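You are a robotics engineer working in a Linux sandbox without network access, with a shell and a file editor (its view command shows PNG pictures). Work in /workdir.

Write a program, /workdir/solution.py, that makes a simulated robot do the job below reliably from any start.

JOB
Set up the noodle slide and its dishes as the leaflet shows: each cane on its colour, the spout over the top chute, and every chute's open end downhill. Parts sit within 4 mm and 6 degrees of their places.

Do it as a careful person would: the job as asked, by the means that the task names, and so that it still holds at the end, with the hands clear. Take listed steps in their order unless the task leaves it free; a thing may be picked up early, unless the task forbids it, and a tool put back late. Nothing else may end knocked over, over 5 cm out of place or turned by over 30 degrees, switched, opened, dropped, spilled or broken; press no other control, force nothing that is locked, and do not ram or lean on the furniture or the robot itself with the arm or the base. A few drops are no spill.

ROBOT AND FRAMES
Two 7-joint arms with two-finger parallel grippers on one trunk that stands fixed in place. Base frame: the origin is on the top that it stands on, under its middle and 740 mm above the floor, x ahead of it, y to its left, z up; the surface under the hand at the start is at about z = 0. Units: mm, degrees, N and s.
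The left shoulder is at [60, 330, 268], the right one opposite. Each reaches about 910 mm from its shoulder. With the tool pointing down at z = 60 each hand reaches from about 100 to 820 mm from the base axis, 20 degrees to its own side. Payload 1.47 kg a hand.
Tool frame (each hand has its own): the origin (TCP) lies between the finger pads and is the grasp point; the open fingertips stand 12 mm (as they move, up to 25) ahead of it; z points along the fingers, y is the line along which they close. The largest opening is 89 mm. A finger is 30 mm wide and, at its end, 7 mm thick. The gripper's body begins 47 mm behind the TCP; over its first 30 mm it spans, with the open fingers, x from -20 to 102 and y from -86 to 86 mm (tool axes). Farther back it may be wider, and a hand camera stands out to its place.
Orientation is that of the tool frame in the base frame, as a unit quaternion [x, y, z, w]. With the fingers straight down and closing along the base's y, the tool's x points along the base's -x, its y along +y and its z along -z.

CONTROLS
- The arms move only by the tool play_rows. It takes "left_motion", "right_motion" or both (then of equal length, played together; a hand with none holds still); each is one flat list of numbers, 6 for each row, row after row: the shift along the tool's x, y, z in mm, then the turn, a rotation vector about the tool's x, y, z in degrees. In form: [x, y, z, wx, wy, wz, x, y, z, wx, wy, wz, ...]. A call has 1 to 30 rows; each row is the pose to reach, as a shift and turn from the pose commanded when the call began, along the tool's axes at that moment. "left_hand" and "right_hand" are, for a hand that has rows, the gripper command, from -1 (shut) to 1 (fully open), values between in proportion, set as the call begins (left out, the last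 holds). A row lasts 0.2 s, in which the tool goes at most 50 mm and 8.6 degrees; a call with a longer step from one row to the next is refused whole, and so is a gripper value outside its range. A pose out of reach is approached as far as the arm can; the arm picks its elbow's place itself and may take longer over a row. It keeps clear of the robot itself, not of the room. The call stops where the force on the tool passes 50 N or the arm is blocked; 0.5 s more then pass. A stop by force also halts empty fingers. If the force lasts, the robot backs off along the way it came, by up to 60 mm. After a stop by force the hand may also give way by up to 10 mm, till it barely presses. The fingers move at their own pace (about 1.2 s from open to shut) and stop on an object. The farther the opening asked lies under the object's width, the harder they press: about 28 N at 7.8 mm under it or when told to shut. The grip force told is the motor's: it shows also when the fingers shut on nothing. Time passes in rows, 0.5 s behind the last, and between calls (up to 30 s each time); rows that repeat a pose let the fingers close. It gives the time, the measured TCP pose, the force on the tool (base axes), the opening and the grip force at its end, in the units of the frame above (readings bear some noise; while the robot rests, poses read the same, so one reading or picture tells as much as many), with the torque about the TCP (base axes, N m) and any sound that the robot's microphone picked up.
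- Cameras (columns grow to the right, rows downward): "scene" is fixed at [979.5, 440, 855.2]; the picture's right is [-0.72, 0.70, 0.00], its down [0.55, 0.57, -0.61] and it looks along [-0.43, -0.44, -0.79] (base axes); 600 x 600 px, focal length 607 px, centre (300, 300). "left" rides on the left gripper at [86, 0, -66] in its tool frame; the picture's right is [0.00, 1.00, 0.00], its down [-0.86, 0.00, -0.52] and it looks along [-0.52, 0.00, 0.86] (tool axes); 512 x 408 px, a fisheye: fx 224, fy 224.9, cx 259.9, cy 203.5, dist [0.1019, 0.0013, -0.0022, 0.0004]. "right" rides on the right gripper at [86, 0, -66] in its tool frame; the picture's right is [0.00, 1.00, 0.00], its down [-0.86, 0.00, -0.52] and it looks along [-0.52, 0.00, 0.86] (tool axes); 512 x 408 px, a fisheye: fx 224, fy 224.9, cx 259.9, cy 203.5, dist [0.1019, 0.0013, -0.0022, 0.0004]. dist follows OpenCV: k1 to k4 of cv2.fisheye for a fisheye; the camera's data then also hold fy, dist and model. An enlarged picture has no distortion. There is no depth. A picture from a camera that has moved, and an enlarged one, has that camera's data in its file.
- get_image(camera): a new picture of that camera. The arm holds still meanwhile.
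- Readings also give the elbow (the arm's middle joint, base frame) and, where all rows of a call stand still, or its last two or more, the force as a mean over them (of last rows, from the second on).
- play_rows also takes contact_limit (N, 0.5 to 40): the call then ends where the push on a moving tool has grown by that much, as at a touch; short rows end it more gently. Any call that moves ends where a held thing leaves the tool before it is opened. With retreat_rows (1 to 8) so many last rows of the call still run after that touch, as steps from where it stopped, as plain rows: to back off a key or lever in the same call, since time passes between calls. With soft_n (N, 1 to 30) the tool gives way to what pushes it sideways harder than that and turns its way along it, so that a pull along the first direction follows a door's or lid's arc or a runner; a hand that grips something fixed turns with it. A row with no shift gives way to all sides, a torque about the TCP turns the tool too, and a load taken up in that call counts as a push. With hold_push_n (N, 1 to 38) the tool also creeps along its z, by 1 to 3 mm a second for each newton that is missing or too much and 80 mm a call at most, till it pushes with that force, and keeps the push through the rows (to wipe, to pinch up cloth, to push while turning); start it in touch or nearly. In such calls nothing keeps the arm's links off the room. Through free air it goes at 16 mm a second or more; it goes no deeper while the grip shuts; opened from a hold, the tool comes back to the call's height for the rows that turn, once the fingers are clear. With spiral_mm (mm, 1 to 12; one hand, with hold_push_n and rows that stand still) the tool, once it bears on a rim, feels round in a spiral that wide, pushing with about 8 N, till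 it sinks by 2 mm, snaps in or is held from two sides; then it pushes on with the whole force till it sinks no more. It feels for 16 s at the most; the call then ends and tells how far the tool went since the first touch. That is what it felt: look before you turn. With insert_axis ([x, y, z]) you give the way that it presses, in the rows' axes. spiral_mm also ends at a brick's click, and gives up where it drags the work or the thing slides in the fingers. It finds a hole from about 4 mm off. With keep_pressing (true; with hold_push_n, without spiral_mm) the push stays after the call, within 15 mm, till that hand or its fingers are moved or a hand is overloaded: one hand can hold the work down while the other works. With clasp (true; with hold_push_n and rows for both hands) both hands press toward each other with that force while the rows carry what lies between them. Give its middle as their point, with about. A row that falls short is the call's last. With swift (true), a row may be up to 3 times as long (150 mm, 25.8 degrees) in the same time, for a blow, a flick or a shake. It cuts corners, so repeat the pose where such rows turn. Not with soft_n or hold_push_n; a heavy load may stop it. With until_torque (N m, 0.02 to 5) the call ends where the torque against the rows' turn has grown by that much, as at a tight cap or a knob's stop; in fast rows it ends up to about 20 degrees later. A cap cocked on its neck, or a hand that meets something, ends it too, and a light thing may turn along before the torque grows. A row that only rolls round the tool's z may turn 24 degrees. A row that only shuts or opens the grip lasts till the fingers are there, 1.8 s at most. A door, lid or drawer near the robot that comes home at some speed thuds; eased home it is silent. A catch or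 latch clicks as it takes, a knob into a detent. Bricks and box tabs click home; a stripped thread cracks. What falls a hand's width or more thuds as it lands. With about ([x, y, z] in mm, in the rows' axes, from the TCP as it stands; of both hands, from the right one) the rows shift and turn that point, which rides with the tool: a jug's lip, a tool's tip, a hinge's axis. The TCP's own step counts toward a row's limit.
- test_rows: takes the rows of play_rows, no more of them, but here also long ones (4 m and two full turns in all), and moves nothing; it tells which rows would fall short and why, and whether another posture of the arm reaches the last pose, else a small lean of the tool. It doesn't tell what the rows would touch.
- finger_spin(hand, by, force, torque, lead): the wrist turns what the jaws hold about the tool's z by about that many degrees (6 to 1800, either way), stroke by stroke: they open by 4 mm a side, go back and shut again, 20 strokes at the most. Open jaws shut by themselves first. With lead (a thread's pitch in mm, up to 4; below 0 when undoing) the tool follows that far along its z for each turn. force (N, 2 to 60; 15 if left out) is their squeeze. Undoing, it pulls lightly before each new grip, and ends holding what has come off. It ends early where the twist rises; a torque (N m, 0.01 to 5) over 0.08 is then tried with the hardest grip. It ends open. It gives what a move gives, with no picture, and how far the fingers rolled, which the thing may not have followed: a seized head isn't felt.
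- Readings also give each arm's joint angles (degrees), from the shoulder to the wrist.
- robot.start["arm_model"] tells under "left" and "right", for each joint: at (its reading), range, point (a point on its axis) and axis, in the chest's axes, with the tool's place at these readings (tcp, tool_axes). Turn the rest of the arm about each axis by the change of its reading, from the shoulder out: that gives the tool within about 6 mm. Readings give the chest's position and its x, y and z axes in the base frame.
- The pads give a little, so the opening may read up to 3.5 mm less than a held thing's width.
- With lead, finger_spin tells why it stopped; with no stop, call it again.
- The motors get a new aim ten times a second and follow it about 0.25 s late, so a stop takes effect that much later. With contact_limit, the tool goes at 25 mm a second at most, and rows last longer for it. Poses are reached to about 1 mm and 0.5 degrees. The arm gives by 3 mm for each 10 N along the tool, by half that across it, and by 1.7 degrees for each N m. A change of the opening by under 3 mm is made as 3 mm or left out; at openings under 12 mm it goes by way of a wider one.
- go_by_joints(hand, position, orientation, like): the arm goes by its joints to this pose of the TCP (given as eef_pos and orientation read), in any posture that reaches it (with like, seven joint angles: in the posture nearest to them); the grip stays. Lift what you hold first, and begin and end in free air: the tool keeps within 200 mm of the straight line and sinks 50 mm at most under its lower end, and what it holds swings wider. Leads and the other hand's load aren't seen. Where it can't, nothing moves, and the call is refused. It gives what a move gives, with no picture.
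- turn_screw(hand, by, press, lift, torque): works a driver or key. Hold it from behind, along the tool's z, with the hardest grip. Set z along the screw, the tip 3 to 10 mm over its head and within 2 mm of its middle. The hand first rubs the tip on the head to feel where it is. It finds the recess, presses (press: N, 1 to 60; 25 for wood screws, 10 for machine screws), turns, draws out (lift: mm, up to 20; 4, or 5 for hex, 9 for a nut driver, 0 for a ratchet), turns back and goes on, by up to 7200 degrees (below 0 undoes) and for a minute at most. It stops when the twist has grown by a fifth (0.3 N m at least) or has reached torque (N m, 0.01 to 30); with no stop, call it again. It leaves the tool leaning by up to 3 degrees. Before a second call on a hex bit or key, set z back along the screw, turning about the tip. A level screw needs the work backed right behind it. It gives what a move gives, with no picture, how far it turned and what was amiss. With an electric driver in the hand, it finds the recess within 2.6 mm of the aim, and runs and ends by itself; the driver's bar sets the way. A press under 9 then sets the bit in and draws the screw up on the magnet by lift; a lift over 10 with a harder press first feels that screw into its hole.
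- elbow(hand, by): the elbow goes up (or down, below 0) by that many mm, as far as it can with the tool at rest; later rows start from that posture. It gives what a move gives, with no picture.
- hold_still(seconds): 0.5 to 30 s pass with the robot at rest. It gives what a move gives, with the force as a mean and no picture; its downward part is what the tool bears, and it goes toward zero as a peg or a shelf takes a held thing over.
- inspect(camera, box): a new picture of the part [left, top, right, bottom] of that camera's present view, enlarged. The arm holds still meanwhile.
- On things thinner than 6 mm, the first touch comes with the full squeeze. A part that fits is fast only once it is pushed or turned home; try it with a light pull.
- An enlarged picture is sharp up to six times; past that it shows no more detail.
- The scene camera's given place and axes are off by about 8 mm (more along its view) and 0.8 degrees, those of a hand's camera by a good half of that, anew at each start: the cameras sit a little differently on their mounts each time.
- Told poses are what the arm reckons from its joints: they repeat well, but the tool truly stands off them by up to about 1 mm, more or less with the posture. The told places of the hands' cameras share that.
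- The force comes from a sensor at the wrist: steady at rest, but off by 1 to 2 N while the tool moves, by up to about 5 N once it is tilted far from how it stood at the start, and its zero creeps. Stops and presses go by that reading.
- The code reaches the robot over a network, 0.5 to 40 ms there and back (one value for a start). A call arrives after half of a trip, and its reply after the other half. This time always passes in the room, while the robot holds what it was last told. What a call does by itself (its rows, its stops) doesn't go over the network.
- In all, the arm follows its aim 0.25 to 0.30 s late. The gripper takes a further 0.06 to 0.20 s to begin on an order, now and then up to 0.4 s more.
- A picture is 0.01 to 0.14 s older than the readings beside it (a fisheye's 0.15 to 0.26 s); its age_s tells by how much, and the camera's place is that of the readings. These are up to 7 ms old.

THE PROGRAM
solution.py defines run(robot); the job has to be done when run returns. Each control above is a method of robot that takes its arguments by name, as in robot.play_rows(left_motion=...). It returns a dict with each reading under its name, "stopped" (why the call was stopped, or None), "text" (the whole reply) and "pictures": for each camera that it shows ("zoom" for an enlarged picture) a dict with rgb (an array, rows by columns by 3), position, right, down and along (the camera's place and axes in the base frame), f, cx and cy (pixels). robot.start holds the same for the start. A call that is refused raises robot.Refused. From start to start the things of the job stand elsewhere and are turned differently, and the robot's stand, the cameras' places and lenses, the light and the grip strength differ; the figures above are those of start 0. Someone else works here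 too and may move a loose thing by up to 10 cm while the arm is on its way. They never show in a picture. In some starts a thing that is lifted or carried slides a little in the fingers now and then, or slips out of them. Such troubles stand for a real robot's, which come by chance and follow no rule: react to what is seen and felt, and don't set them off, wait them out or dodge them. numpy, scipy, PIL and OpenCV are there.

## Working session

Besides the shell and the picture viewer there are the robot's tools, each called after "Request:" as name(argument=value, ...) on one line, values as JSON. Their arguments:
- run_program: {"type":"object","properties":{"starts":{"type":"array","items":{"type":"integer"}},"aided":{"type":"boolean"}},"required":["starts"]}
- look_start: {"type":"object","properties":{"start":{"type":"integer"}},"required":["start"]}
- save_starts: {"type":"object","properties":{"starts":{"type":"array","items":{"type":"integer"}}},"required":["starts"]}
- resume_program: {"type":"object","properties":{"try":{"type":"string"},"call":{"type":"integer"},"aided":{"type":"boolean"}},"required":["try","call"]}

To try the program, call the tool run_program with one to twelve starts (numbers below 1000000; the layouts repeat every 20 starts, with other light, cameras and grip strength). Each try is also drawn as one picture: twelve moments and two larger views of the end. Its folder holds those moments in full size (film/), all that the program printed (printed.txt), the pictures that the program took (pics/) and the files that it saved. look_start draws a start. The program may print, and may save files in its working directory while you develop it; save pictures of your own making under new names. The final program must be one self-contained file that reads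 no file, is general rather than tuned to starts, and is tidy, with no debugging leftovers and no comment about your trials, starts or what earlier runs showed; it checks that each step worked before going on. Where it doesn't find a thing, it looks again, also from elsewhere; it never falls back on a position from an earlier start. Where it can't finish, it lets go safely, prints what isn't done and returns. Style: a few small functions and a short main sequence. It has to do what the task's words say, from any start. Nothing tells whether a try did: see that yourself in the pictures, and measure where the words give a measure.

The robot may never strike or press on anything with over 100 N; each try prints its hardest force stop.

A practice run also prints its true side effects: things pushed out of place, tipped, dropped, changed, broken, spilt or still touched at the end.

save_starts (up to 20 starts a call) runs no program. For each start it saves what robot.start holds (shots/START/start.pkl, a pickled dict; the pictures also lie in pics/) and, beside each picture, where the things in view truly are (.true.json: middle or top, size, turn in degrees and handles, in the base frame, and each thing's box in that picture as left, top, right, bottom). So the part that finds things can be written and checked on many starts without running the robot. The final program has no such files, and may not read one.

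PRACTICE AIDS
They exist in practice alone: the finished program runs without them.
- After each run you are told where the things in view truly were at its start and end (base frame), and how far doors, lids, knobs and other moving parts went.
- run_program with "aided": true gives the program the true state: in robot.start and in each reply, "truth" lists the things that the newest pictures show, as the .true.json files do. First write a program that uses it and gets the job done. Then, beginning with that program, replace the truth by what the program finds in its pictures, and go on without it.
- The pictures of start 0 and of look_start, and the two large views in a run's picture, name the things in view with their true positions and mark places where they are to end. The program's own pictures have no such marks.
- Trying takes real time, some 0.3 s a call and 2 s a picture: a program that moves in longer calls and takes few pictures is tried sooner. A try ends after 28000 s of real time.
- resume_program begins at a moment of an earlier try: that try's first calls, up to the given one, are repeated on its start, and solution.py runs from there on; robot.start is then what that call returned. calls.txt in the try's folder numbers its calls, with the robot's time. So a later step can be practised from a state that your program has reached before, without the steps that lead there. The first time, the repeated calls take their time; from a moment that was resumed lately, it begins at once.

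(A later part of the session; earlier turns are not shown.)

```bash
cd /workdir && wc -l src/*.py dev/*.py && cat src/a_shapes.py src/b_parts.py
```

```text
   277 src/a_shapes.py
   158 src/b_parts.py
   297 src/c_vision.py
   163 src/d_robot.py
   173 src/e_plan.py
   262 src/f_table.py
   217 src/g_steps.py
    27 dev/col.py
    85 dev/debug.py
    28 dev/e1.py
    56 dev/e2.py
    48 dev/e3.py
    63 dev/e4.py
    19 dev/e5.py
     9 dev/ed.py
    46 dev/meas.py
    55 dev/off.py
    13 dev/show.py
    10 dev/snap.py
    52 dev/xlib.py
  2058 total
"""Sets up the noodle slide and its dishes, in the order of the leaflet.

Every thing has a small solid model. The models are matched to the pictures to
find the things and to calibrate the cameras, and they keep the hands clear.
Poses are 4 x 4 matrices in the base frame; units are mm, degrees and N.
"""
import heapq
import itertools
from collections import Counter, defaultdict, namedtuple
from contextlib import suppress
from functools import cached_property, lru_cache

import cv2
import numpy as np
from numpy.linalg import inv, norm
from scipy.optimize import least_squares
from scipy.spatial import KDTree
from scipy.spatial.transform import Rotation


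# ---------------------------------------------------------------- geometry

def unit(v):
    return np.asarray(v, float) / (norm(v, axis=-1, keepdims=True) + 1e-12)


def pose(shift=(0, 0, 0), turn=(0, 0, 0)):
    """The pose with this position and rotation vector."""
    matrix = np.eye(4)
    matrix[:3, :3] = cv2.Rodrigues(np.radians(np.asarray(turn, float)))[0]
    matrix[:3, 3] = shift
    return matrix


def spin(angle):
    return pose(turn=(0, 0, angle))


def pitch(angle):
    return pose(turn=(0, angle, 0))


def along_z(distance):
    return pose((0, 0, distance))


def as_row(matrix):
    """Position and rotation vector of a pose."""
    return np.r_[matrix[:3, 3], Rotation.from_matrix(matrix[:3, :3]).as_rotvec(degrees=True)]


def apply(matrix, points):
    return np.asarray(points) @ matrix[:3, :3].T + matrix[:3, 3]


def angle_between(a, b):
    return np.degrees(np.arccos(np.clip(unit(a) @ unit(b), -1, 1)))


def gap(a, b):
    """How far apart two poses are."""
    return norm(a[:3, 3] - b[:3, 3])


def is_near(a, b, distance, angle):
    return gap(a, b) < distance and norm(as_row(inv(a) @ b)[3:]) < angle


def nearest_turn(goal, at):
    """The goal, turned about its own axis to come as near to the pose at as it can."""
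    change = inv(goal) @ at
    return goal @ spin(np.degrees(np.arctan2(change[1, 0] - change[0, 1], change[0, 0] + change[1, 1])))


def ball(centre, radius):
    return centre + radius * unit(grid(*[range(-2, 3)] * 3))


def spaced(low, high, step):
    """The middles of equal pieces, at most step long, of an interval."""
    count = max(1, int(np.ceil((high - low) / step)))
    return low + (np.arange(count) + 0.5) * (high - low) / count


def grid(*axes):
    return np.stack(np.meshgrid(*axes, indexing="ij"), -1).reshape(-1, len(axes))


def radials(radius, step):
    """Level unit vectors to points about step apart round a circle."""
    angles = spaced(0, 2 * np.pi, min(step / radius, 0.8))
    return np.c_[np.cos(angles), np.sin(angles), 0 * angles]


# ---------------------------------------------------------------- solid models

UP = np.array([0.0, 0.0, 1.0])


class Solid:
    """A box, or what a box holds of a tube about its z axis.

    colours: of the outside, and of the ends and the bore.
    lines: the outlines that show in a picture: (t)op, (b)ottom, (s)ides.
    """

    def __init__(self, colours, low, high, lines="", outer=0, bore=0, at=np.eye(4)):
        self.skin, self.cut = colours.split()[0], colours.split()[-1]
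        self.low, self.high = np.array(low, float), np.array(high, float)
        self.lines, self.outer, self.bore = lines, outer, bore
        self.at, self.into = at, inv(at)

    def moved(self, change):
        return Solid(f"{self.skin} {self.cut}", self.low, self.high, self.lines, self.outer, self.bore, change @ self.at)

    def _place(self, points, extra):
        """Rows of each point that lies in the box, in the shape's frame, and its extra."""
        keep = ((points > self.low - 1e-6) & (points < self.high + 1e-6)).all(1)
        extra = np.broadcast_to(extra, (len(points), np.shape(extra)[-1]))
        return np.c_[apply(self.at, points), extra][keep]

    def edges(self, step):
        """Rows of point and direction along the ends' outlines."""
        turned = self.at[:3, :3].T
        for end, z in (("b", self.low[2]), ("t", self.high[2])):
            if end not in self.lines:
                continue
            for radius in filter(None, (self.outer, self.bore)):
                out = radials(radius, step)
                yield self._place(radius * out + z * UP, np.cross(UP, out) @ turned)
            for x, y, _ in () if self.outer else (self.low, self.high):
                yield self._place(grid(spaced(self.low[0], self.high[0], step), y, z), turned[0])
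                yield self._place(grid(x, spaced(self.low[1], self.high[1], step), z), turned[1])

    def flanks(self, eye, step):
        """Rows of point and direction along a tube's sides, as seen from eye."""
        x, y, _ = apply(self.into, eye)
        if "s" in self.lines and np.hypot(x, y) > self.outer:
            heights = spaced(self.low[2], self.high[2], step)
            for side in (-1, 1):
                a = np.arctan2(y, x) + side * np.arccos(self.outer / np.hypot(x, y))
                line = grid(self.outer * np.cos(a), self.outer * np.sin(a), heights)
                yield self._place(line, self.at[:3, 2])

    def surface(self, step):
        """Rows of point and colour number all over the solid."""
        skin, cut = [list(COLOURS).index(self.skin)], [list(COLOURS).index(self.cut)]
        spans = [np.linspace(a, b, int((b - a) / step) + 2) for a, b in zip(self.low, self.high)]
        if not self.outer:
            points = grid(*spans)
            yield self._place(points[((points == self.low) | (points == self.high)).any(1)], cut)
            return
        rings = [(self.outer, z, skin) for z in spans[2]]
        rings += [(self.bore, z, cut) for z in spans[2] if self.bore]
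        rings += [(r, z, cut) for r in spaced(self.bore, self.outer, step) for z in spans[2][[0, -1]]]
        for radius, z, colour in rings:
            yield self._place(radius * radials(radius, step) + z * UP, colour)

    def distance(self, points):
        """How far points lie outside the solid; below 0 inside it."""
        local = apply(self.into, points).T
        beyond = np.maximum(self.low[:, None] - local, local - self.high[:, None])
        if self.outer:
            radius = np.hypot(local[0], local[1])
            wall = np.maximum(radius - self.outer, self.bore - radius if self.bore else -np.inf)
            beyond = np.array([np.maximum(wall, beyond[:2].max(0)), beyond[2]])
        return norm(np.maximum(beyond, 0), axis=0) + np.minimum(beyond.max(0), 0)

    def hides(self, points, eye, graze=0.3):
        """Which of the sight lines from points to eye pass through the solid."""
        start = apply(self.into, points).T
        way = apply(self.into, eye)[:, None] - start + 1e-9
        a, b = (self.low[:, None] + graze - start) / way, (self.high[:, None] - graze - start) / way
        enter, leave = np.minimum(a, b).max(0).clip(0), np.maximum(a, b).min(0).clip(None, 1)
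        if not self.outer:
            return enter < leave
        speed = way[0] ** 2 + way[1] ** 2
        middle = -(start[0] * way[0] + start[1] * way[1]) / speed
        miss = start[0] ** 2 + start[1] ** 2 - middle ** 2 * speed
        outer, inner = (np.sqrt(np.maximum(r ** 2 - miss, 0) / speed)
                        for r in (self.outer - graze, self.bore + graze))
        enter, leave = np.maximum(enter, middle - outer), np.minimum(leave, middle + outer)
        return (enter < leave) & ((enter < middle - inner) | (leave > middle + inner))


def tube(colours, radius, bottom, top, lines="", bore=0, at=np.eye(4)):
    return Solid(colours, (-radius, -radius, bottom), (radius, radius, top), lines, radius, bore, at)


def shuffled(rows):
    """The rows in an order in which any first few are a fair sample."""
    return np.random.default_rng(0).permutation(np.vstack(list(rows)))


class Shape:
    """Solids that make up a thing; step is the spacing of the points taken on them."""

    def __init__(self, solids, step=2.5):
        self.solids, self.step = solids, step
        corners = np.vstack([apply(s.at, grid(*zip(s.low, s.high))) for s in solids])
        self.middle, self.half_size = (corners.max(0) + corners.min(0)) / 2, np.ptp(corners, axis=0) / 2
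        self.radius = norm(corners - self.middle, axis=1).max()

    @cached_property
    def surface(self):
        return shuffled(rows for s in self.solids for rows in s.surface(1.5 * self.step))

    @cached_property
    def edges(self):
        return [rows for s in self.solids for rows in s.edges(self.step)]

    def moved(self, change):
        return Shape([solid.moved(change) for solid in self.solids], self.step)

    def turns(self, distance):
        """The turns about its own axes that move its farthest points by distance."""
        return np.degrees(distance / np.sqrt(self.half_size @ self.half_size - self.half_size ** 2))

    def outline(self, eye):
        return shuffled(self.edges + [rows for s in self.solids for rows in s.flanks(eye, self.step)])

    def facing(self, eye, count):
        """Of count surface rows, the third that faces eye most squarely."""
        rows = self.surface[:count]
        rise = self.distance(rows[:, :3] + unit(eye - rows[:, :3]))
        return rows[np.argsort(-rise)[:count // 3]]

    def distance(self, points):
        return np.min([s.distance(points) for s in self.solids], 0)


class Thing:
    def __init__(self, kind, at=np.eye(4), shape=None):
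        self.kind, self.pose, self.shape = kind, at, shape or SHAPES[kind]

    @property
    def middle(self):
        return apply(self.pose, self.shape.middle)

    @property
    def points(self):
        return apply(self.pose, self.shape.surface[:, :3])

    @property
    def bottom(self):
        return self.points[:, 2].min()

    @property
    def lean(self):
        return angle_between(self.pose[:3, 2], UP)

    def copy(self, at=None):
        return Thing(self.kind, self.pose if at is None else at, self.shape)

    def resting(self, attitude, place):
        """A copy in this attitude with its middle over place, and its lowest point at place's height."""
        turned = self.copy(attitude)
        return self.copy(pose(place - np.r_[turned.middle[:2], turned.bottom]) @ attitude)

    def around(self, margin):
        return np.vstack([ball(point, margin) for point in self.points[:40]])

    def clashes(self, others):
        points = apply(self.pose, self.shape.surface[:100, :3]) + 2.5 * UP
        return any((other.shape.distance(apply(inv(other.pose), points)) < 0.5).mean() > 0.12 for other in others
                   if norm(other.middle - self.middle) < other.shape.radius + self.shape.radius)

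    def hides(self, points, eye):
        hidden = np.zeros(len(points), bool)
        towards = self.middle - eye
        near = towards @ towards - (unit(points - eye) @ towards) ** 2 < self.shape.radius ** 2
        if near.any():
            into = inv(self.pose)
            points, eye = apply(into, points[near]), apply(into, eye)
            hidden[near] = np.any([s.hides(points, eye) for s in self.shape.solids], 0)
        return hidden


# ---------------------------------------------------------------- the kit

# Middle and spread of warmth and hue, against the base's cream rings.
COLOURS = {
    "green": (0.3, -0.55, 0.3, 0.19),
    "blue": (-0.58, 0.13, 0.3, 0.12),
    "red": (0.62, 0.62, 0.35, 0.22),
    "yellow": (0.95, -0.5, 0.38, 0.25),
    "white": (-0.08, 0.12, 0.22, 0.07),
    "cream": (0.09, 0.0, 0.22, 0.07),
    "wicker": (0.36, -0.02, 0.28, 0.08),
    "brown": (0.15, 0.26, 0.22, 0.07),
    "any": (0, 0, 9, 9),
}
CANE_LENGTH = {"yellow": 50, "blue": 95, "red": 140, "white": 180}
BOARD_TOP, TRAY_TOP, PIN_LENGTH = 16, 6, 12
# Places on the base. Each pair of pegs is listed in the way the water runs.
PEGS = {"white": [(-107, 80)], "red": [(-29, 80), (51, 80)],
        "blue": [(103, 55), (103, -25)], "yellow": [(79, -77), (-1, -77)]}
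RINGS = {"basin": [(-76, -61)], "cup": [(-27, 20), (43, 0)], "pot": [(-97, 27)]}
RING_BORE = {"basin": 36.5, "cup": 23.5, "pot": 19.5}
# Where the trays have sockets for the parts with pins.
SOCKETS = {"chute": [pose((x, 0, 7)) @ spin(90) for x in (-16, 52, 120)], "spout": [pose((-106, -10, 7))]}
TRAYS = {"spout": "dish tray", "chute": "cane tray"}
TROUGH = pose((0, 0, 47.7), (0, 4, 0))


def base_shape():
    solids = [Solid("brown", (-135, -115, 0), (135, 115, BOARD_TOP))]
    for colour, places in PEGS.items():
        for x, y in places:
            at = pose((x, y, BOARD_TOP))
            solids += [tube(colour, 16.9, -1, 0.1, "t", at=at), tube("cream", 6, 0, 17, "s", at=at),
                       tube("cream", 4.2, 17, 20, at=at)]
    for kind, bore in RING_BORE.items():
        solids += [tube("cream", bore + 4.1, 0, 6, "t", bore, pose((x, y, BOARD_TOP))) for x, y in RINGS[kind]]
    return Shape(solids, 3.5)


def tray_shape(pegs, sockets):
    solids = [Solid("any", (-160, -125, 0), (160, 125, TRAY_TOP))]
    solids += [Solid("any", (*corner, 0), (160, 125, 10), "t", at=spin(angle))
               for corner in ((156, -125), (-160, 121)) for angle in (0, 180)]
    solids += [tube("any", 5, TRAY_TOP, 22, "ts", at=pose((x, y, 0))) for x, y in pegs]
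    solids += [tube("any", 13, -1, PIN_LENGTH, "ts", 7, at) for at in sockets]
    return Shape(solids, 3.5)


def cane_shape(colour):
    length = CANE_LENGTH[colour]
    low, high = length / 2 - 7, length / 2 + 7
    return Shape([tube("green cream", 11.9, 0, 1, "b", 6.3), tube("green", 12, 1, low, "s", 6.3),
                  tube(colour, 12, low, high, "tbs"), tube("green", 12, high, length - 1, "s", 6.3),
                  tube("green cream", 11.9, length - 1, length, "t", 6.3)], 2)


def beaker(colour, radius, height, lines="ts"):
    return [tube(colour, radius, 0, 3, "bs"), tube(colour, radius - 3, 1, 3, "t"),
            tube(colour, radius, 3, height, lines, radius - 3)]


def pin(at=np.eye(4)):
    return [tube("cream", 4.2, 0, 2.5, "b", at=at), tube("cream", 6, 2.5, PIN_LENGTH, "ts", at=at)]


def chute_shape():
    """A half pipe that falls towards its open end, at +x, on two legs with pins."""
    lengthwise = TROUGH @ pitch(90)
    solids = [Solid("green cream", (0, -20, -90), (20, 20, 90), "ts", 20, 16, lengthwise),
              Solid("green cream", (0, -20, -90), (20, 20, -86), "b", 20, 0, lengthwise),
              Solid("cream", (-90, -20, 0), (90, -16, 4), "t", at=TROUGH),
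              Solid("cream", (-90, 16, 0), (90, 20, 4), "t", at=TROUGH),
              Solid("cream", (-90, -20, 0), (-86, 20, 4), "t", at=TROUGH)]
    for x, top in ((-40, 32), (40, 26.5)):
        solids += [tube("cream", 10, PIN_LENGTH, top, "bs", at=pose((x, 0, 0))), *pin(pose((x, 0, 0)))]
    return Shape(solids)


def either_way_up(middle):
    return [np.eye(4), along_z(2 * middle) @ pitch(180)]


def both_ends(width, low, high):
    return [(width, along_z(high), high - low), (width, along_z(low) @ pitch(180), high - low)]


SHAPES = {
    "base": base_shape(),
    "leaflet": Shape([Solid("any", (-300, -210, -2), (0, 210, 0), "t", at=pitch(60)),
                      Solid("any", (-187, -210, 0), (0, 210, 1), "t")], 5),
    "dish tray": tray_shape([(-115, 85)], SOCKETS["spout"]),
    "cane tray": tray_shape([*grid(-125, (-100, -20, 60)), *grid(-80, (-60, 20, 100))],
                            [at @ pose((x, 0, 0)) for at in SOCKETS["chute"] for x in (-40, 40)]),
    "basin": Shape([*beaker("blue", 36, 6, ""), tube("blue", 42, 6, 11, "", 39), tube("blue", 45, 11, 14, "", 43),
                    tube("blue", 47.8, 14, 34, "tbs", 45)]),
    "basket": Shape([*beaker("wicker", 28, 6, ""), tube("wicker", 34, 6, 12, "", 31), tube("wicker", 37, 12, 17, "", 35),
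                     tube("wicker", 39.8, 17, 44, "tbs", 37)]),
    "cup": Shape(beaker("white", 23, 46), 2),
    "pot": Shape(beaker("red", 19, 32), 2),
    "lid": Shape([tube("cream", 15, 0, 7, "bs"), tube("cream", 20, 7, 12, "tbs"),
                  tube("cream", 7, 12, 27, "tbs")], 1.5),
    "chute": chute_shape(),
    "spout": Shape([*pin(), tube("green", 21, 12, 16, "bs"), tube("green", 21, 16, 58, "ts", 18),
                    tube("cream", 4.2, 20, 52, "ts", at=pose((0, 0, 33), (0, 96, 0)))], 2),
    **{colour + " cane": cane_shape(colour) for colour in CANE_LENGTH},
}
# The parts whose turn about their own axis matters.
KEYED = ("chute", "spout")
# The changes of pose after which a part looks much the same.
LOOK_ALIKES = {"chute": [TROUGH @ spin(angle) @ inv(TROUGH) for angle in (0, 180)],
               "spout": [end @ spin(angle) for end in either_way_up(35) for angle in range(0, 360, 10)],
               "cup": either_way_up(23), "pot": either_way_up(16)}
# Strips by which jaws can take a part: its width there, a pose at the strip's end, and how far it runs down from it.
HOLDS = {"basin": [(6, pose((0, 45.3, 34)), 19)], "basket": both_ends(80, 17, 44), "cup": both_ends(46, 0, 46),
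         "pot": both_ends(38, 0, 32), "lid": [(14, along_z(27), 15), *both_ends(40, 7, 12)],
         "spout": both_ends(42, 12, 58),
         "chute": [(40, along_z(52), 16),
                   *((7, pose((0, 0, 47.7), (-35, 0, 0)) @ pose((0, 16.5, 9)) @ spin(a), 17) for a in (0, 180)),
                   *((20, pose((-40, 0, 12)) @ pitch(180) @ spin(a), 16) for a in (-90, 90))],
         **{colour + " cane": [(24, along_z(length), length)] for colour, length in CANE_LENGTH.items()}}
CAMERA_SHAPE = Shape([Solid("any", (0, -8, -132), (80, 8, -88)), Solid("any", (73, -16, -106), (112, 16, -60))], 5)


def finger_reach(opening):
    """How far the fingertips stand ahead of the tool's origin."""
    return 25 - 13 * ((opening - 10) / 78.5) ** 2


@lru_cache(None)
def hand_shape(opening):
    """The gripper and wrist in the tool's frame."""
    pad, tip = opening / 2, finger_reach(opening)
    solids = [Solid("any", (-22, -53, -80), (24, 53, -46)), Solid("any", (-37, -55, -170), (37, 55, -80)),
              Solid("any", (-55, -16, -130), (0, 16, -80)), tube("any", 46, -295, -170)]
    for at in (spin(0), spin(180)):
        solids += [Solid("any", (-15.5, pad, tip - 46), (15.5, pad + 7, tip), at=at),
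                   Solid("any", (-10, pad + 7, tip - 46), (10, pad + 15, tip - 9), at=at),
                   Solid("any", (-14, pad - 2, -80), (14, pad + 30, tip - 43), at=at),
                   Solid("any", (-14, pad, -90), (14, 53 + 0.85 * pad, tip - 55), at=at)]
    return Shape(solids, 5)


def leaflet_steps():
    """Each step's part, its pose on the base, and how deep it sinks into its seat."""
    for kind, ring, height, depth in (("basin", "basin", 0, 6), ("basket", "basin", 3, 25), ("cup", "cup", 0, 6),
                                      ("pot", "pot", 0, 6), ("lid", "pot", 25, 7)):
        yield from (Step(kind, pose((x, y, BOARD_TOP + height)), depth) for x, y in RINGS[ring])
    for colour, length in CANE_LENGTH.items():
        pegs = np.array(PEGS[colour])
        yield from (Step(colour + " cane", pose((x, y, BOARD_TOP)), 20) for x, y in pegs)
        x, y = pegs[-1] - pegs[0]
        seat = pose((*pegs.mean(0), BOARD_TOP + length - PIN_LENGTH)) @ spin(np.degrees(np.arctan2(y, x)))
        yield Step("spout" if colour == "white" else "chute", seat, PIN_LENGTH)


Step = namedtuple("Step", "kind seat depth")
STEPS = list(leaflet_steps())
```

```bash
cd /workdir && cat src/c_vision.py src/d_robot.py
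```

```text
# ---------------------------------------------------------------- pictures

DIRECTIONS = 12


class Offset:
    """A small correction to a camera's told pose."""

    def __init__(self):
        self.pose = np.eye(4)


def told_pose(picture):
    matrix = pose(picture["position"])
    matrix[:3, :3] = np.c_[picture["right"], picture["down"], picture["along"]]
    return matrix


class Camera:
    """A camera's lens, its seat on what carries it, and its tint for cream."""

    def __init__(self, picture, carrier):
        self.picture, self.seat = picture, inv(carrier) @ told_pose(picture)
        self.mount, self.cream = Offset(), np.float32([0.35, -0.1])

    def box(self, carrier, points):
        """The part of the camera's whole picture that holds these points."""
        seen = unit(apply(inv(carrier @ self.seat @ self.mount.pose), points))
        angle = np.arccos(seen[:, 2:]).clip(0, 1.2)
        fisheye = self.picture.get("dist")
        out = angle + fisheye[0] * angle ** 3 if fisheye is not None else np.tan(angle)
        pixels = unit(seen[:, :2]) * out * self.picture["f"] + (self.picture["cx"], self.picture["cy"])
        corners = np.clip([pixels.min(0), pixels.max(0)], 0, self.picture["rgb"].shape[1::-1])
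        return [int(value) for value in corners.flat]


class View:
    """An enlarged picture, with the robot's own parts as they stood when it was taken."""

    def __init__(self, picture, camera, robot_parts):
        self.told, self.camera, self.robot_parts = told_pose(picture), camera, robot_parts
        self.mount, self.offset = camera.mount, Offset()
        self.focal = picture["f"]
        self.lens = np.array([[self.focal, 0, picture["cx"] - 0.5], [0, self.focal, picture["cy"] - 0.5], [0, 0, 1]])
        self.image = cv2.GaussianBlur(picture["rgb"].astype(np.float32), (0, 0), 0.8)
        self.size = np.array(self.image.shape[1::-1])
        self._edge_maps = {}

    @property
    def pose(self):
        return self.told @ self.mount.pose @ self.offset.pose

    @property
    def eye(self):
        return self.pose[:3, 3]

    def scale(self, points):
        """Pixels to the mm at these points."""
        return self.focal / apply(inv(self.pose), points)[..., 2].clip(20)

    def project(self, points):
        seen = apply(inv(self.pose), points) @ self.lens.T
        return seen[..., :2] / seen[..., 2:].clip(1)

    def across(self, points, directions):
        """Unit normals, in the picture, of lines through points."""
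        return unit((self.project(points + 0.1 * directions) - self.project(points))[:, ::-1] * (-1, 1))

    def frames(self, points):
        pixels = self.project(points)
        return ((pixels > 3) & (pixels < self.size - 4)).all(-1)

    def hidden(self, points, things):
        return np.any([thing.hides(points, self.eye) for thing in things], 0)

    def sample(self, pixels):
        return cv2.remap(self.image, pixels.astype(np.float32), None, cv2.INTER_CUBIC,
                         borderMode=cv2.BORDER_REPLICATE)

    @cached_property
    def colour_maps(self):
        """For each colour and pixel, from 0 to 255, how well they agree."""
        tint = tints(self.image) - self.camera.cream
        misfits = [(((tint - c[:2]) / c[2:]) ** 2).sum(-1) for c in np.float32(list(COLOURS.values()))]
        return np.uint8(255 / (1 + (np.array(misfits) / 2.5) ** 2))

    def edge_maps(self, slack):
        """For each direction and pixel, from 0 to 255, how clear an edge lies within slack pixels."""
        if not self._edge_maps:
            level = np.log(self.image + 20)
            dx, dy = (cv2.Sobel(level, -1, *order, scale=1 / 8) for order in ((1, 0), (0, 1)))
            angles = np.arange(DIRECTIONS, dtype=np.float32) * np.pi / DIRECTIONS
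            slopes = np.array([norm(dx * np.cos(a) + dy * np.sin(a), axis=-1) for a in angles])
            clear = (slopes - 1.5 * np.roll(slopes, DIRECTIONS // 2, 0)).clip(0) ** 2
            self._edge_maps[0] = np.uint8(255 * clear / (clear + 0.035 ** 2))
        if slack not in self._edge_maps:
            disc = cv2.getStructuringElement(cv2.MORPH_ELLIPSE, (2 * slack + 1,) * 2)
            self._edge_maps[slack] = np.array([cv2.dilate(m, disc) for m in self._edge_maps[0]])
        return self._edge_maps[slack]


def tints(image):
    """Warmth, which changes much with the light, and hue from green to purple, which changes little."""
    return np.log(np.float32(image) + 6) @ np.float32([(0.62, 0.78), (0.16, -1.4), (-0.78, 0.62)])


def seen_rows(thing, view, rows, others):
    """Those of a thing's model rows that the view shows, and their share of the ones facing it."""
    rows = rows[~thing.hides(apply(thing.pose, rows[:, :3]), view.eye)]
    if others is None:
        return rows, 1.0
    points = apply(thing.pose, rows[:, :3])
    shown = view.frames(points)
    shown[shown] = ~view.hidden(points[shown], [t for t in others if t is not thing] + view.robot_parts)
    return rows[shown], shown.sum() / max(len(shown), 1)


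class Pattern:
    """The edges and colours that a thing would show in one view, to be tried at nearby poses."""

    def __init__(self, thing, view, others, count):
        eye = apply(inv(thing.pose), view.eye)
        self.view, self.scale = view, view.scale(thing.middle)
        self.lines, self.share = seen_rows(thing, view, thing.shape.outline(eye)[:count], others)
        self.patches, _ = seen_rows(thing, view, thing.shape.facing(eye, count), others)
        normals = view.across(apply(thing.pose, self.lines[:, :3]), self.lines[:, 3:] @ thing.pose[:3, :3].T)
        self.directions = np.rint(np.arctan2(normals[:, 1], normals[:, 0]) * DIRECTIONS / np.pi) % DIRECTIONS

    def _look_up(self, maps, layers, points, poses):
        """For each pose, the maps' mean over the points that are in the picture, and their share."""
        cameras = np.float32(self.view.lens @ inv(self.view.pose)[:3] @ poses).reshape(-1, 4)
        seen = (cameras @ np.float32(np.c_[points, np.ones(len(points))].T)).reshape(len(poses), 3, -1)
        x, y = np.int32(seen[:, :2] / seen[:, 2:].clip(1) + 0.5).transpose(1, 0, 2)
        width, height = self.view.image.shape[1::-1]
        inside = (x > 0) & (x < width) & (y > 0) & (y < height)
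        values = maps.take((np.int32(layers) * height + y) * width + x, mode="clip") * inside
        count = inside.sum(1)
        return values.sum(1) / (255 * count.clip(1)), count / max(len(points), 1)

    def edges(self, poses, slack):
        maps = self.view.edge_maps(min(int(slack * self.scale + 0.5), 20))
        return self._look_up(maps, self.directions, self.lines[:, :3], poses)

    def scores(self, poses, slack):
        """How well the view bears out each pose (0 to 1) with edges up to slack mm off, and how much it shows."""
        edges, framed = self.edges(poses, slack)
        colours, _ = self._look_up(self.view.colour_maps, self.patches[:, 3], self.patches[:, :3], poses)
        return edges * (0.25 + 0.75 * colours), self.share * framed


def scores(patterns, poses, slack):
    """The views' mean score for each pose, less for a pose that they hardly show."""
    merits, shares = np.array([pattern.scores(poses, slack) for pattern in patterns]).swapaxes(0, 1)
    shown = shares.sum(0)
    return (merits * shares).sum(0) / np.maximum(shown, min(2, shown.max()) + 1e-6)


def match(thing, views, others):
    """How well the views bear out a thing's pose, and how many whole views of it they amount to."""
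    patterns = [Pattern(thing, view, others, 400) for view in views]
    return scores(patterns, thing.pose[None], 0.8)[0], sum(pattern.share for pattern in patterns)


def edge_errors(thing, view, others, reach):
    """Outline points, how far (mm) the picture's nearest edge lies from each, and in which direction."""
    rows = thing.shape.outline(apply(inv(thing.pose), view.eye))
    rows, _ = seen_rows(thing, view, rows[view.frames(apply(thing.pose, rows[:, :3]))][:700], others)
    if len(rows) < 8:
        return None
    points = apply(thing.pose, rows[:, :3])
    pixels, normals = view.project(points), view.across(points, rows[:, 3:] @ thing.pose[:3, :3].T)
    rates = np.stack([((view.project(points + 0.1 * axis) - pixels) * normals).sum(1) for axis in np.eye(3)], 1) * 10
    scale = norm(rates, axis=1)
    span = np.ceil(reach * np.median(scale)) + 2
    steps = np.arange(-span, span + 0.1, 0.5)
    probes = pixels[:, None] + steps[:, None] * normals[:, None]
    profile = sum(view.sample(probes + k * normals[:, None, ::-1] * (-1, 1)) for k in (-1.2, 0, 1.2)) / 3
    slope = norm(profile[:, 2:] - profile[:, :-2], axis=2) / (profile.mean((1, 2))[:, None] + 20)
    before, here, after, steps = slope[:, :-2], slope[:, 1:-1], slope[:, 2:], steps[2:-2]
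    merit = ((here > before) & (here >= after) & (here > 0.02)) * here / (here + 0.06)
    best = np.arange(len(points)), (merit * np.exp(-1.5 * (steps / span) ** 2)).argmax(1)
    bend = np.maximum(2 * here[best] - before[best] - after[best], 1e-6)
    found = steps[best[1]] + (0.25 * (after[best] - before[best]) / bend).clip(-0.5, 0.5)
    return points, rates / scale[:, None], found / scale, merit[best] / (0.15 ** 2 + (0.3 / scale) ** 2)


def fit(things, views, free, others, reaches=(2, 1.5, 1, 0.8)):
    """Moves things and camera offsets till the outlines lie on the pictures' edges.

    free gives, for each that may move, how far it may be off along and about its own axes.
    """
    slots = {item: slice(6 * i, 6 * i + 6) for i, item in enumerate(free)}
    stiffness = np.concatenate(list(free.values())).clip(1e-3) ** -2.0
    moved = np.zeros(len(stiffness))
    for reach in reaches:
        normal, pull = np.diag(stiffness), -stiffness * moved
        for thing, view in itertools.product(things, views):
            measured = edge_errors(thing, view, others, reach)
            if measured is None:
                continue
            points, ways, errors, weights = measured
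            weights = weights * min(1, 40 / len(points)) / (1 + (2.5 * errors / reach) ** 2)
            slopes = np.zeros((len(points), len(moved)))
            for item, frame, sign in ((thing, thing.pose, 1), (view.mount, view.pose, -1), (view.offset, view.pose, -1)):
                if item in slots:
                    levers = np.radians(np.cross(points - frame[:3, 3], ways))
                    slopes[:, slots[item]] = sign * np.c_[ways @ frame[:3, :3], levers @ frame[:3, :3]]
            normal += slopes.T @ (weights[:, None] * slopes)
            pull += slopes.T @ (weights * errors)
        step = np.linalg.solve(normal, pull)
        moved += step
        for item, slot in slots.items():
            item.pose = item.pose @ pose(step[slot][:3], step[slot][3:])


def home_in(thing, views, others, spread, slacks=(3, 2, 1)):
    """Moves a thing to the best of many poses tried within spread (along and about its own axes)."""
    random, centre = np.random.default_rng(0), along_z(thing.shape.middle[2])
    spread = np.array(spread, float)
    for slack in slacks:
        patterns = [Pattern(thing, view, others, 200) for view in views]
        for _ in range(2):
            trials = random.normal(size=(250, 6)) * spread * random.random((250, 1))
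            moves = np.tile(np.eye(4), (250, 1, 1))
            moves[:, :3, :3] = Rotation.from_rotvec(trials[:, 3:], degrees=True).as_matrix()
            moves[:, :3, 3] = trials[:, :3]
            poses = thing.pose @ centre @ moves @ inv(centre)
            merit = scores(patterns, poses, slack) + scores(patterns, poses, slack / 3)
            thing.pose = poses[merit.argmax()]
            spread *= 0.75
    return merit.max() / 2


def guesses(model, attitudes, views, spots, known=()):
    """The likeliest poses, with their scores, of a thing like model that rests on one of these spots."""
    tiles = np.unique((spots[:, :2] - spots[:, :2].min(0)) // 150, axis=0, return_inverse=True)[1].ravel()
    for tile in range(tiles.max() + 1):
        centre = spots[tiles == tile].mean(0)
        shifts = spots[tiles == tile] - centre
        probes = spots[tiles == tile] + min(model.shape.middle[2], 25) * UP
        shown = {view: view.frames(probes) & ~view.hidden(probes, [*known, *view.robot_parts]) for view in views}
        near = [view for view in views if shown[view].any()]
        promise = 0
        for tried, attitude in enumerate(shuffled([attitudes])):
            if not near or (tried > 7 and promise < 0.3):
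                break
            thing = model.resting(attitude, centre)
            poses = np.tile(thing.pose, (len(shifts), 1, 1))
            poses[:, :3, 3] += shifts
            patterns = [Pattern(thing, view, None, 90) for view in near]
            for pattern in patterns:
                pattern.share = 0.2 + 0.8 * shown[pattern.view]
            merit = scores(patterns, poses, 3.5)
            promise = max(promise, merit.max())
            for _ in range(3):
                best = merit.argmax()
                yield merit[best], model.copy(poses[best].copy())
                merit[norm(shifts - shifts[best], axis=1) < 18] = 0


def distinct(ranked, count, known=()):
    """The best few of (score, thing) pairs, without near repeats and those that clash with known things."""
    kept = []
    for _, thing in sorted(ranked, key=lambda pair: -pair[0]):
        new = all(norm(thing.middle - k.middle) > 14 or norm(thing.pose[:3, :3] - k.pose[:3, :3]) > 0.6 for k in kept)
        if new and not thing.clashes(known):
            kept.append(thing)
        if len(kept) == count:
            break
    return kept


def evidence(thing, views, others):
    """How much more of the pictures' edges a pose explains than it misses."""
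    patterns = [Pattern(thing, view, others, 400) for view in views]
    return sum(len(p.lines) * (p.edges(thing.pose[None], slack)[0][0] - 0.4) for p in patterns for slack in (1, 2))


def pin_down(thing, views, others, slack=4, alikes=True):
    """Makes a pose that is up to slack mm off exact, and tells how well the views bear it out.

    The thing keeps its lean unless another one is clearly better. With alikes, the poses that look alike are tried.
    """
    views = [view for view in views if view.frames(thing.middle)] or views
    others = [other for other in others if other is not thing]
    steady, leaning = thing.copy(), thing.copy()
    for trial, lean in ((steady, (0.3, 0.3)), (leaning, np.minimum(thing.shape.turns(slack)[:2], 10))):
        home_in(trial, views, others, (slack, slack, slack, *lean, 3))
        fit([trial], views, {trial: (3, 3, 3, *lean, 3)}, others)
        if alikes and thing.kind in LOOK_ALIKES:
            trial.pose = max((thing.copy(trial.pose @ change) for change in LOOK_ALIKES[thing.kind]),
                             key=lambda alike: (alike.bottom > -4, evidence(alike, views, others))).pose
            fit([trial], views, {trial: (3, 3, 3, *lean, 8)}, others, (3, 2, 1.5, 1, 0.8))
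    clearly = evidence(leaning, views, others) > 1.15 * evidence(steady, views, others)
    thing.pose = (leaning if clearly or 2 < steady.lean < 178 else steady).pose
    return match(thing, views, others)[0]


# ---------------------------------------------------------------- the robot

OPEN = 88.8
HEADROOM = 300
UPPER_ARM, FOREARM, WRIST_OFFSET, WRIST_DEPTH = 298, 351, 76, 247


class Setback(Exception):
    """Something went wrong that another try may mend."""


class Arm:
    def __init__(self, rig, name):
        self.rig, self.name, self.side = rig, name, 1 if name == "left" else -1
        self.shoulder = np.add(rig.state["chest position"], rig.state["arm_model"][name]["point"][0])
        self.park = self.tool(np.array([330, 520 * self.side, 360]), -UP, 50)
        self.aim, self.load, self.load_width = self.pose, None, 0

    @property
    def pose(self):
        turn = Rotation.from_quat(self.rig.state[self.name + "_orientation"]).as_rotvec(degrees=True)
        return pose(self.rig.state[self.name + "_eef_pos"], turn)

    @property
    def opening(self):
        return self.rig.state[self.name + "_gripper_width"]

    def tool(self, position, direction, roll):
        """The pose that points in direction, with the camera rolled that far from the shoulder's side."""
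        z = unit(direction)
        y = unit(np.cross(z, self.shoulder - position))
        matrix = pose(position)
        matrix[:3, :3] = np.c_[np.cross(y, z), y, z]
        return matrix @ spin(-self.side * roll)

    def roll(self, tools):
        x, y, _, _ = (inv(tools) @ np.r_[self.shoulder, 1]).T
        return np.degrees(np.arctan2(self.side * y, x)) % 360

    def strain(self, tools):
        """0 for a pose within easy reach, more near the arm's limits, and infinite beyond them."""
        x, y, z, _ = (inv(tools) @ np.r_[self.shoulder, 1]).T
        stretch = np.hypot(np.hypot(x, y) - WRIST_OFFSET, z + WRIST_DEPTH)
        wrist = (tools @ (0, 0, -200, 1)).T
        excess = np.clip([(stretch - 590) / 42, (300 - stretch) / 60, (abs(self.roll(tools) - 168) - 120) / 30,
                          (200 - np.hypot(x, y)) / 80, (300 - np.hypot(*wrist[:2])) / 70, (200 - wrist[0]) / 60,
                          (-self.side * wrist[1] - 220) / 80], 0, None)
        return np.where(excess.max(0) > 1, np.inf, (excess ** 2).sum(0)).T

    def limbs(self, tool):
        """Points along the upper arm and the forearm, with the elbow up."""
        wrist = apply(tool, (*WRIST_OFFSET * unit(apply(inv(tool), self.shoulder)[:2]), -WRIST_DEPTH))
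        stretch, out = norm(wrist - self.shoulder), unit(wrist - self.shoulder)
        along = (UPPER_ARM ** 2 - FOREARM ** 2 + stretch ** 2) / (2 * stretch)
        elbow = self.shoulder + along * out + np.sqrt(UPPER_ARM ** 2 - along ** 2) * unit(UP - out[2] * out)
        return np.vstack([np.linspace(self.shoulder, elbow, 8), np.linspace(elbow, wrist, 10)])

    def raised(self, tool, height):
        """The pose lifted to that height, or as near to it as the arm reaches."""
        lifted = (along_z(lift) @ tool for lift in np.arange(height - tool[2, 3], 0, -10))
        return next((higher for higher in lifted if self.strain(higher) < np.inf), tool)

    def viewpoint(self, target, lean, roll):
        """A pose over everything from which the camera sees target, with about this lean and roll."""
        options = grid(*[np.linspace(-1, 1, 11)] * 2, 1, range(50, 300, 45))
        behind_lens = pitch(25) @ pose(-self.rig.cameras[self.name].seat[:3, 3])
        tools = np.array([self.tool(target + option[:3] * max(420 - target[2], 220), -option[:3], option[3])
                          for option in options]) @ behind_lens
        misses = norm((options - (*lean, 1, roll)) / (0.2, 0.2, 1, 60), axis=1) ** 2
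        return tools[(2 * self.strain(tools) + misses + 50 * (tools[:, 2, 2] > -0.6)).argmin()]

    def way(self, start, end, step=42):
        """Poses at most step apart on a straight way that keeps the wrist within its range."""
        first, last = (np.r_[p[:3, 3], p[:3, 2], self.roll(p)] for p in (start, end))
        for count in itertools.count(int(gap(start, end) / step) + 1):
            poses = [self.tool(v[:3], v[3:6], v[6]) for v in np.linspace(first, last, count + 1)]
            if max(norm((b - a)[:3, :3]) for a, b in zip(poses, poses[1:])) < 0.18:
                return poses[1:]

    def follow(self, poses, **options):
        """Goes through the poses, and tells whether it reached the last.

        Rows count from the arm's aim, about which the measured pose scatters a little.
        """
        for first in range(0, len(poses), 30):
            part = poses[first:first + 30]
            drift = as_row(inv(self.aim) @ self.pose)
            drift *= 0.4 if norm(drift) < 1.5 else 1
            into = inv(self.aim @ pose(drift[:3], drift[3:]))
            rows = np.ravel([as_row(into @ target) for target in part]).tolist()
            reply = self.rig.call("play_rows", **{self.name + "_motion": rows}, **options)
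            self.aim = part[-1]
            if self.load and (self.opening < self.load_width / 2 or "left the tool" in str(reply["stopped"])):
                self.load = None
                raise Setback("it slipped out of the fingers")
            if reply["stopped"] or not is_near(self.pose, part[-1], 7, 2.5):
                return False
        return True

    def slide(self, end, step=15, **options):
        return self.follow(self.way(self.pose, end, step) + [end], **options)

    def swing(self, end):
        """Goes to a nearby pose in free air by the joints, which undoes the twist that rows put into the arm."""
        x, y, _ = apply(end, -WRIST_DEPTH * UP) - self.shoulder
        now = self.rig.state[self.name + "_joint angles"]
        like = [np.degrees(np.arctan2(-self.side * y, x)), now[1], 0, now[3], 0, now[5], self.roll(end) - 180]
        reply = self.rig.call("go_by_joints", hand=self.name, position=end[:3, 3].tolist(), like=np.array(like).tolist(),
                              orientation=Rotation.from_matrix(end[:3, :3]).as_quat().tolist())
        self.aim = end
        return not reply["stopped"]

    def travel(self, corners):
        poses = []
        for start, end in zip([self.pose, *corners], corners):
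            poses += self.way(start, end, 28 if self.load else 42) + [end] if norm(end - start) > 0.01 else []
        for free, (*part,) in itertools.groupby(poses, lambda tool: not self.load and tool[2, 3] > HEADROOM - 1):
            if free:
                hops = [hop for hop in part[-1:0:-7][::-1] if self.strain(hop) < np.inf]
                through = (self.pose[2, 3] > HEADROOM - 45 or self.follow(part[:1])) and all(map(self.swing, hops))
            else:
                through = self.follow(self.way(self.pose, part[0]) + part[1:])
            if not through:
                raise Setback(f"the {self.name} arm did not get through")

    def grip(self, opening):
        if abs(opening - self.opening) > 1:
            self.rig.call("play_rows", **{self.name + "_motion": [0] * 6,
                                          self.name + "_hand": 2 * min(opening, OPEN) / OPEN - 1})


class Rig:
    """The robot with its newest readings."""

    def __init__(self, robot):
        self.robot, self.state = robot, dict(robot.start)
        self.arms = {name: Arm(self, name) for name in ("left", "right")}
        self.cameras = {name: Camera(robot.start["pictures"][name], self.carrier(name)) for name in (*self.arms, "scene")}

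    def call(self, control, **arguments):
        try:
            reply = getattr(self.robot, control)(**arguments)
        except self.robot.Refused as refusal:
            raise Setback(f"the robot refused: {refusal}") from refusal
        self.state.update(reply)
        return reply

    def carrier(self, camera_name):
        return self.arms[camera_name].pose if camera_name in self.arms else np.eye(4)

    def look(self, points, *camera_names):
        """Enlarged views of these points, from those of the cameras that have them in sight."""
        views = []
        for name in camera_names:
            left, top, right, bottom = box = self.cameras[name].box(self.carrier(name), points)
            if min(right - left, bottom - top) > 20:
                picture = self.call("inspect", camera=name, box=box)["pictures"]["zoom"]
                parts = [Thing("hand", arm.pose, hand_shape(round(arm.opening))) for arm in self.arms.values()]
                parts += [Thing("camera", arm.pose, CAMERA_SHAPE) for arm in self.arms.values() if arm.name != name]
                views.append(View(picture, self.cameras[name], parts))
        return views
```

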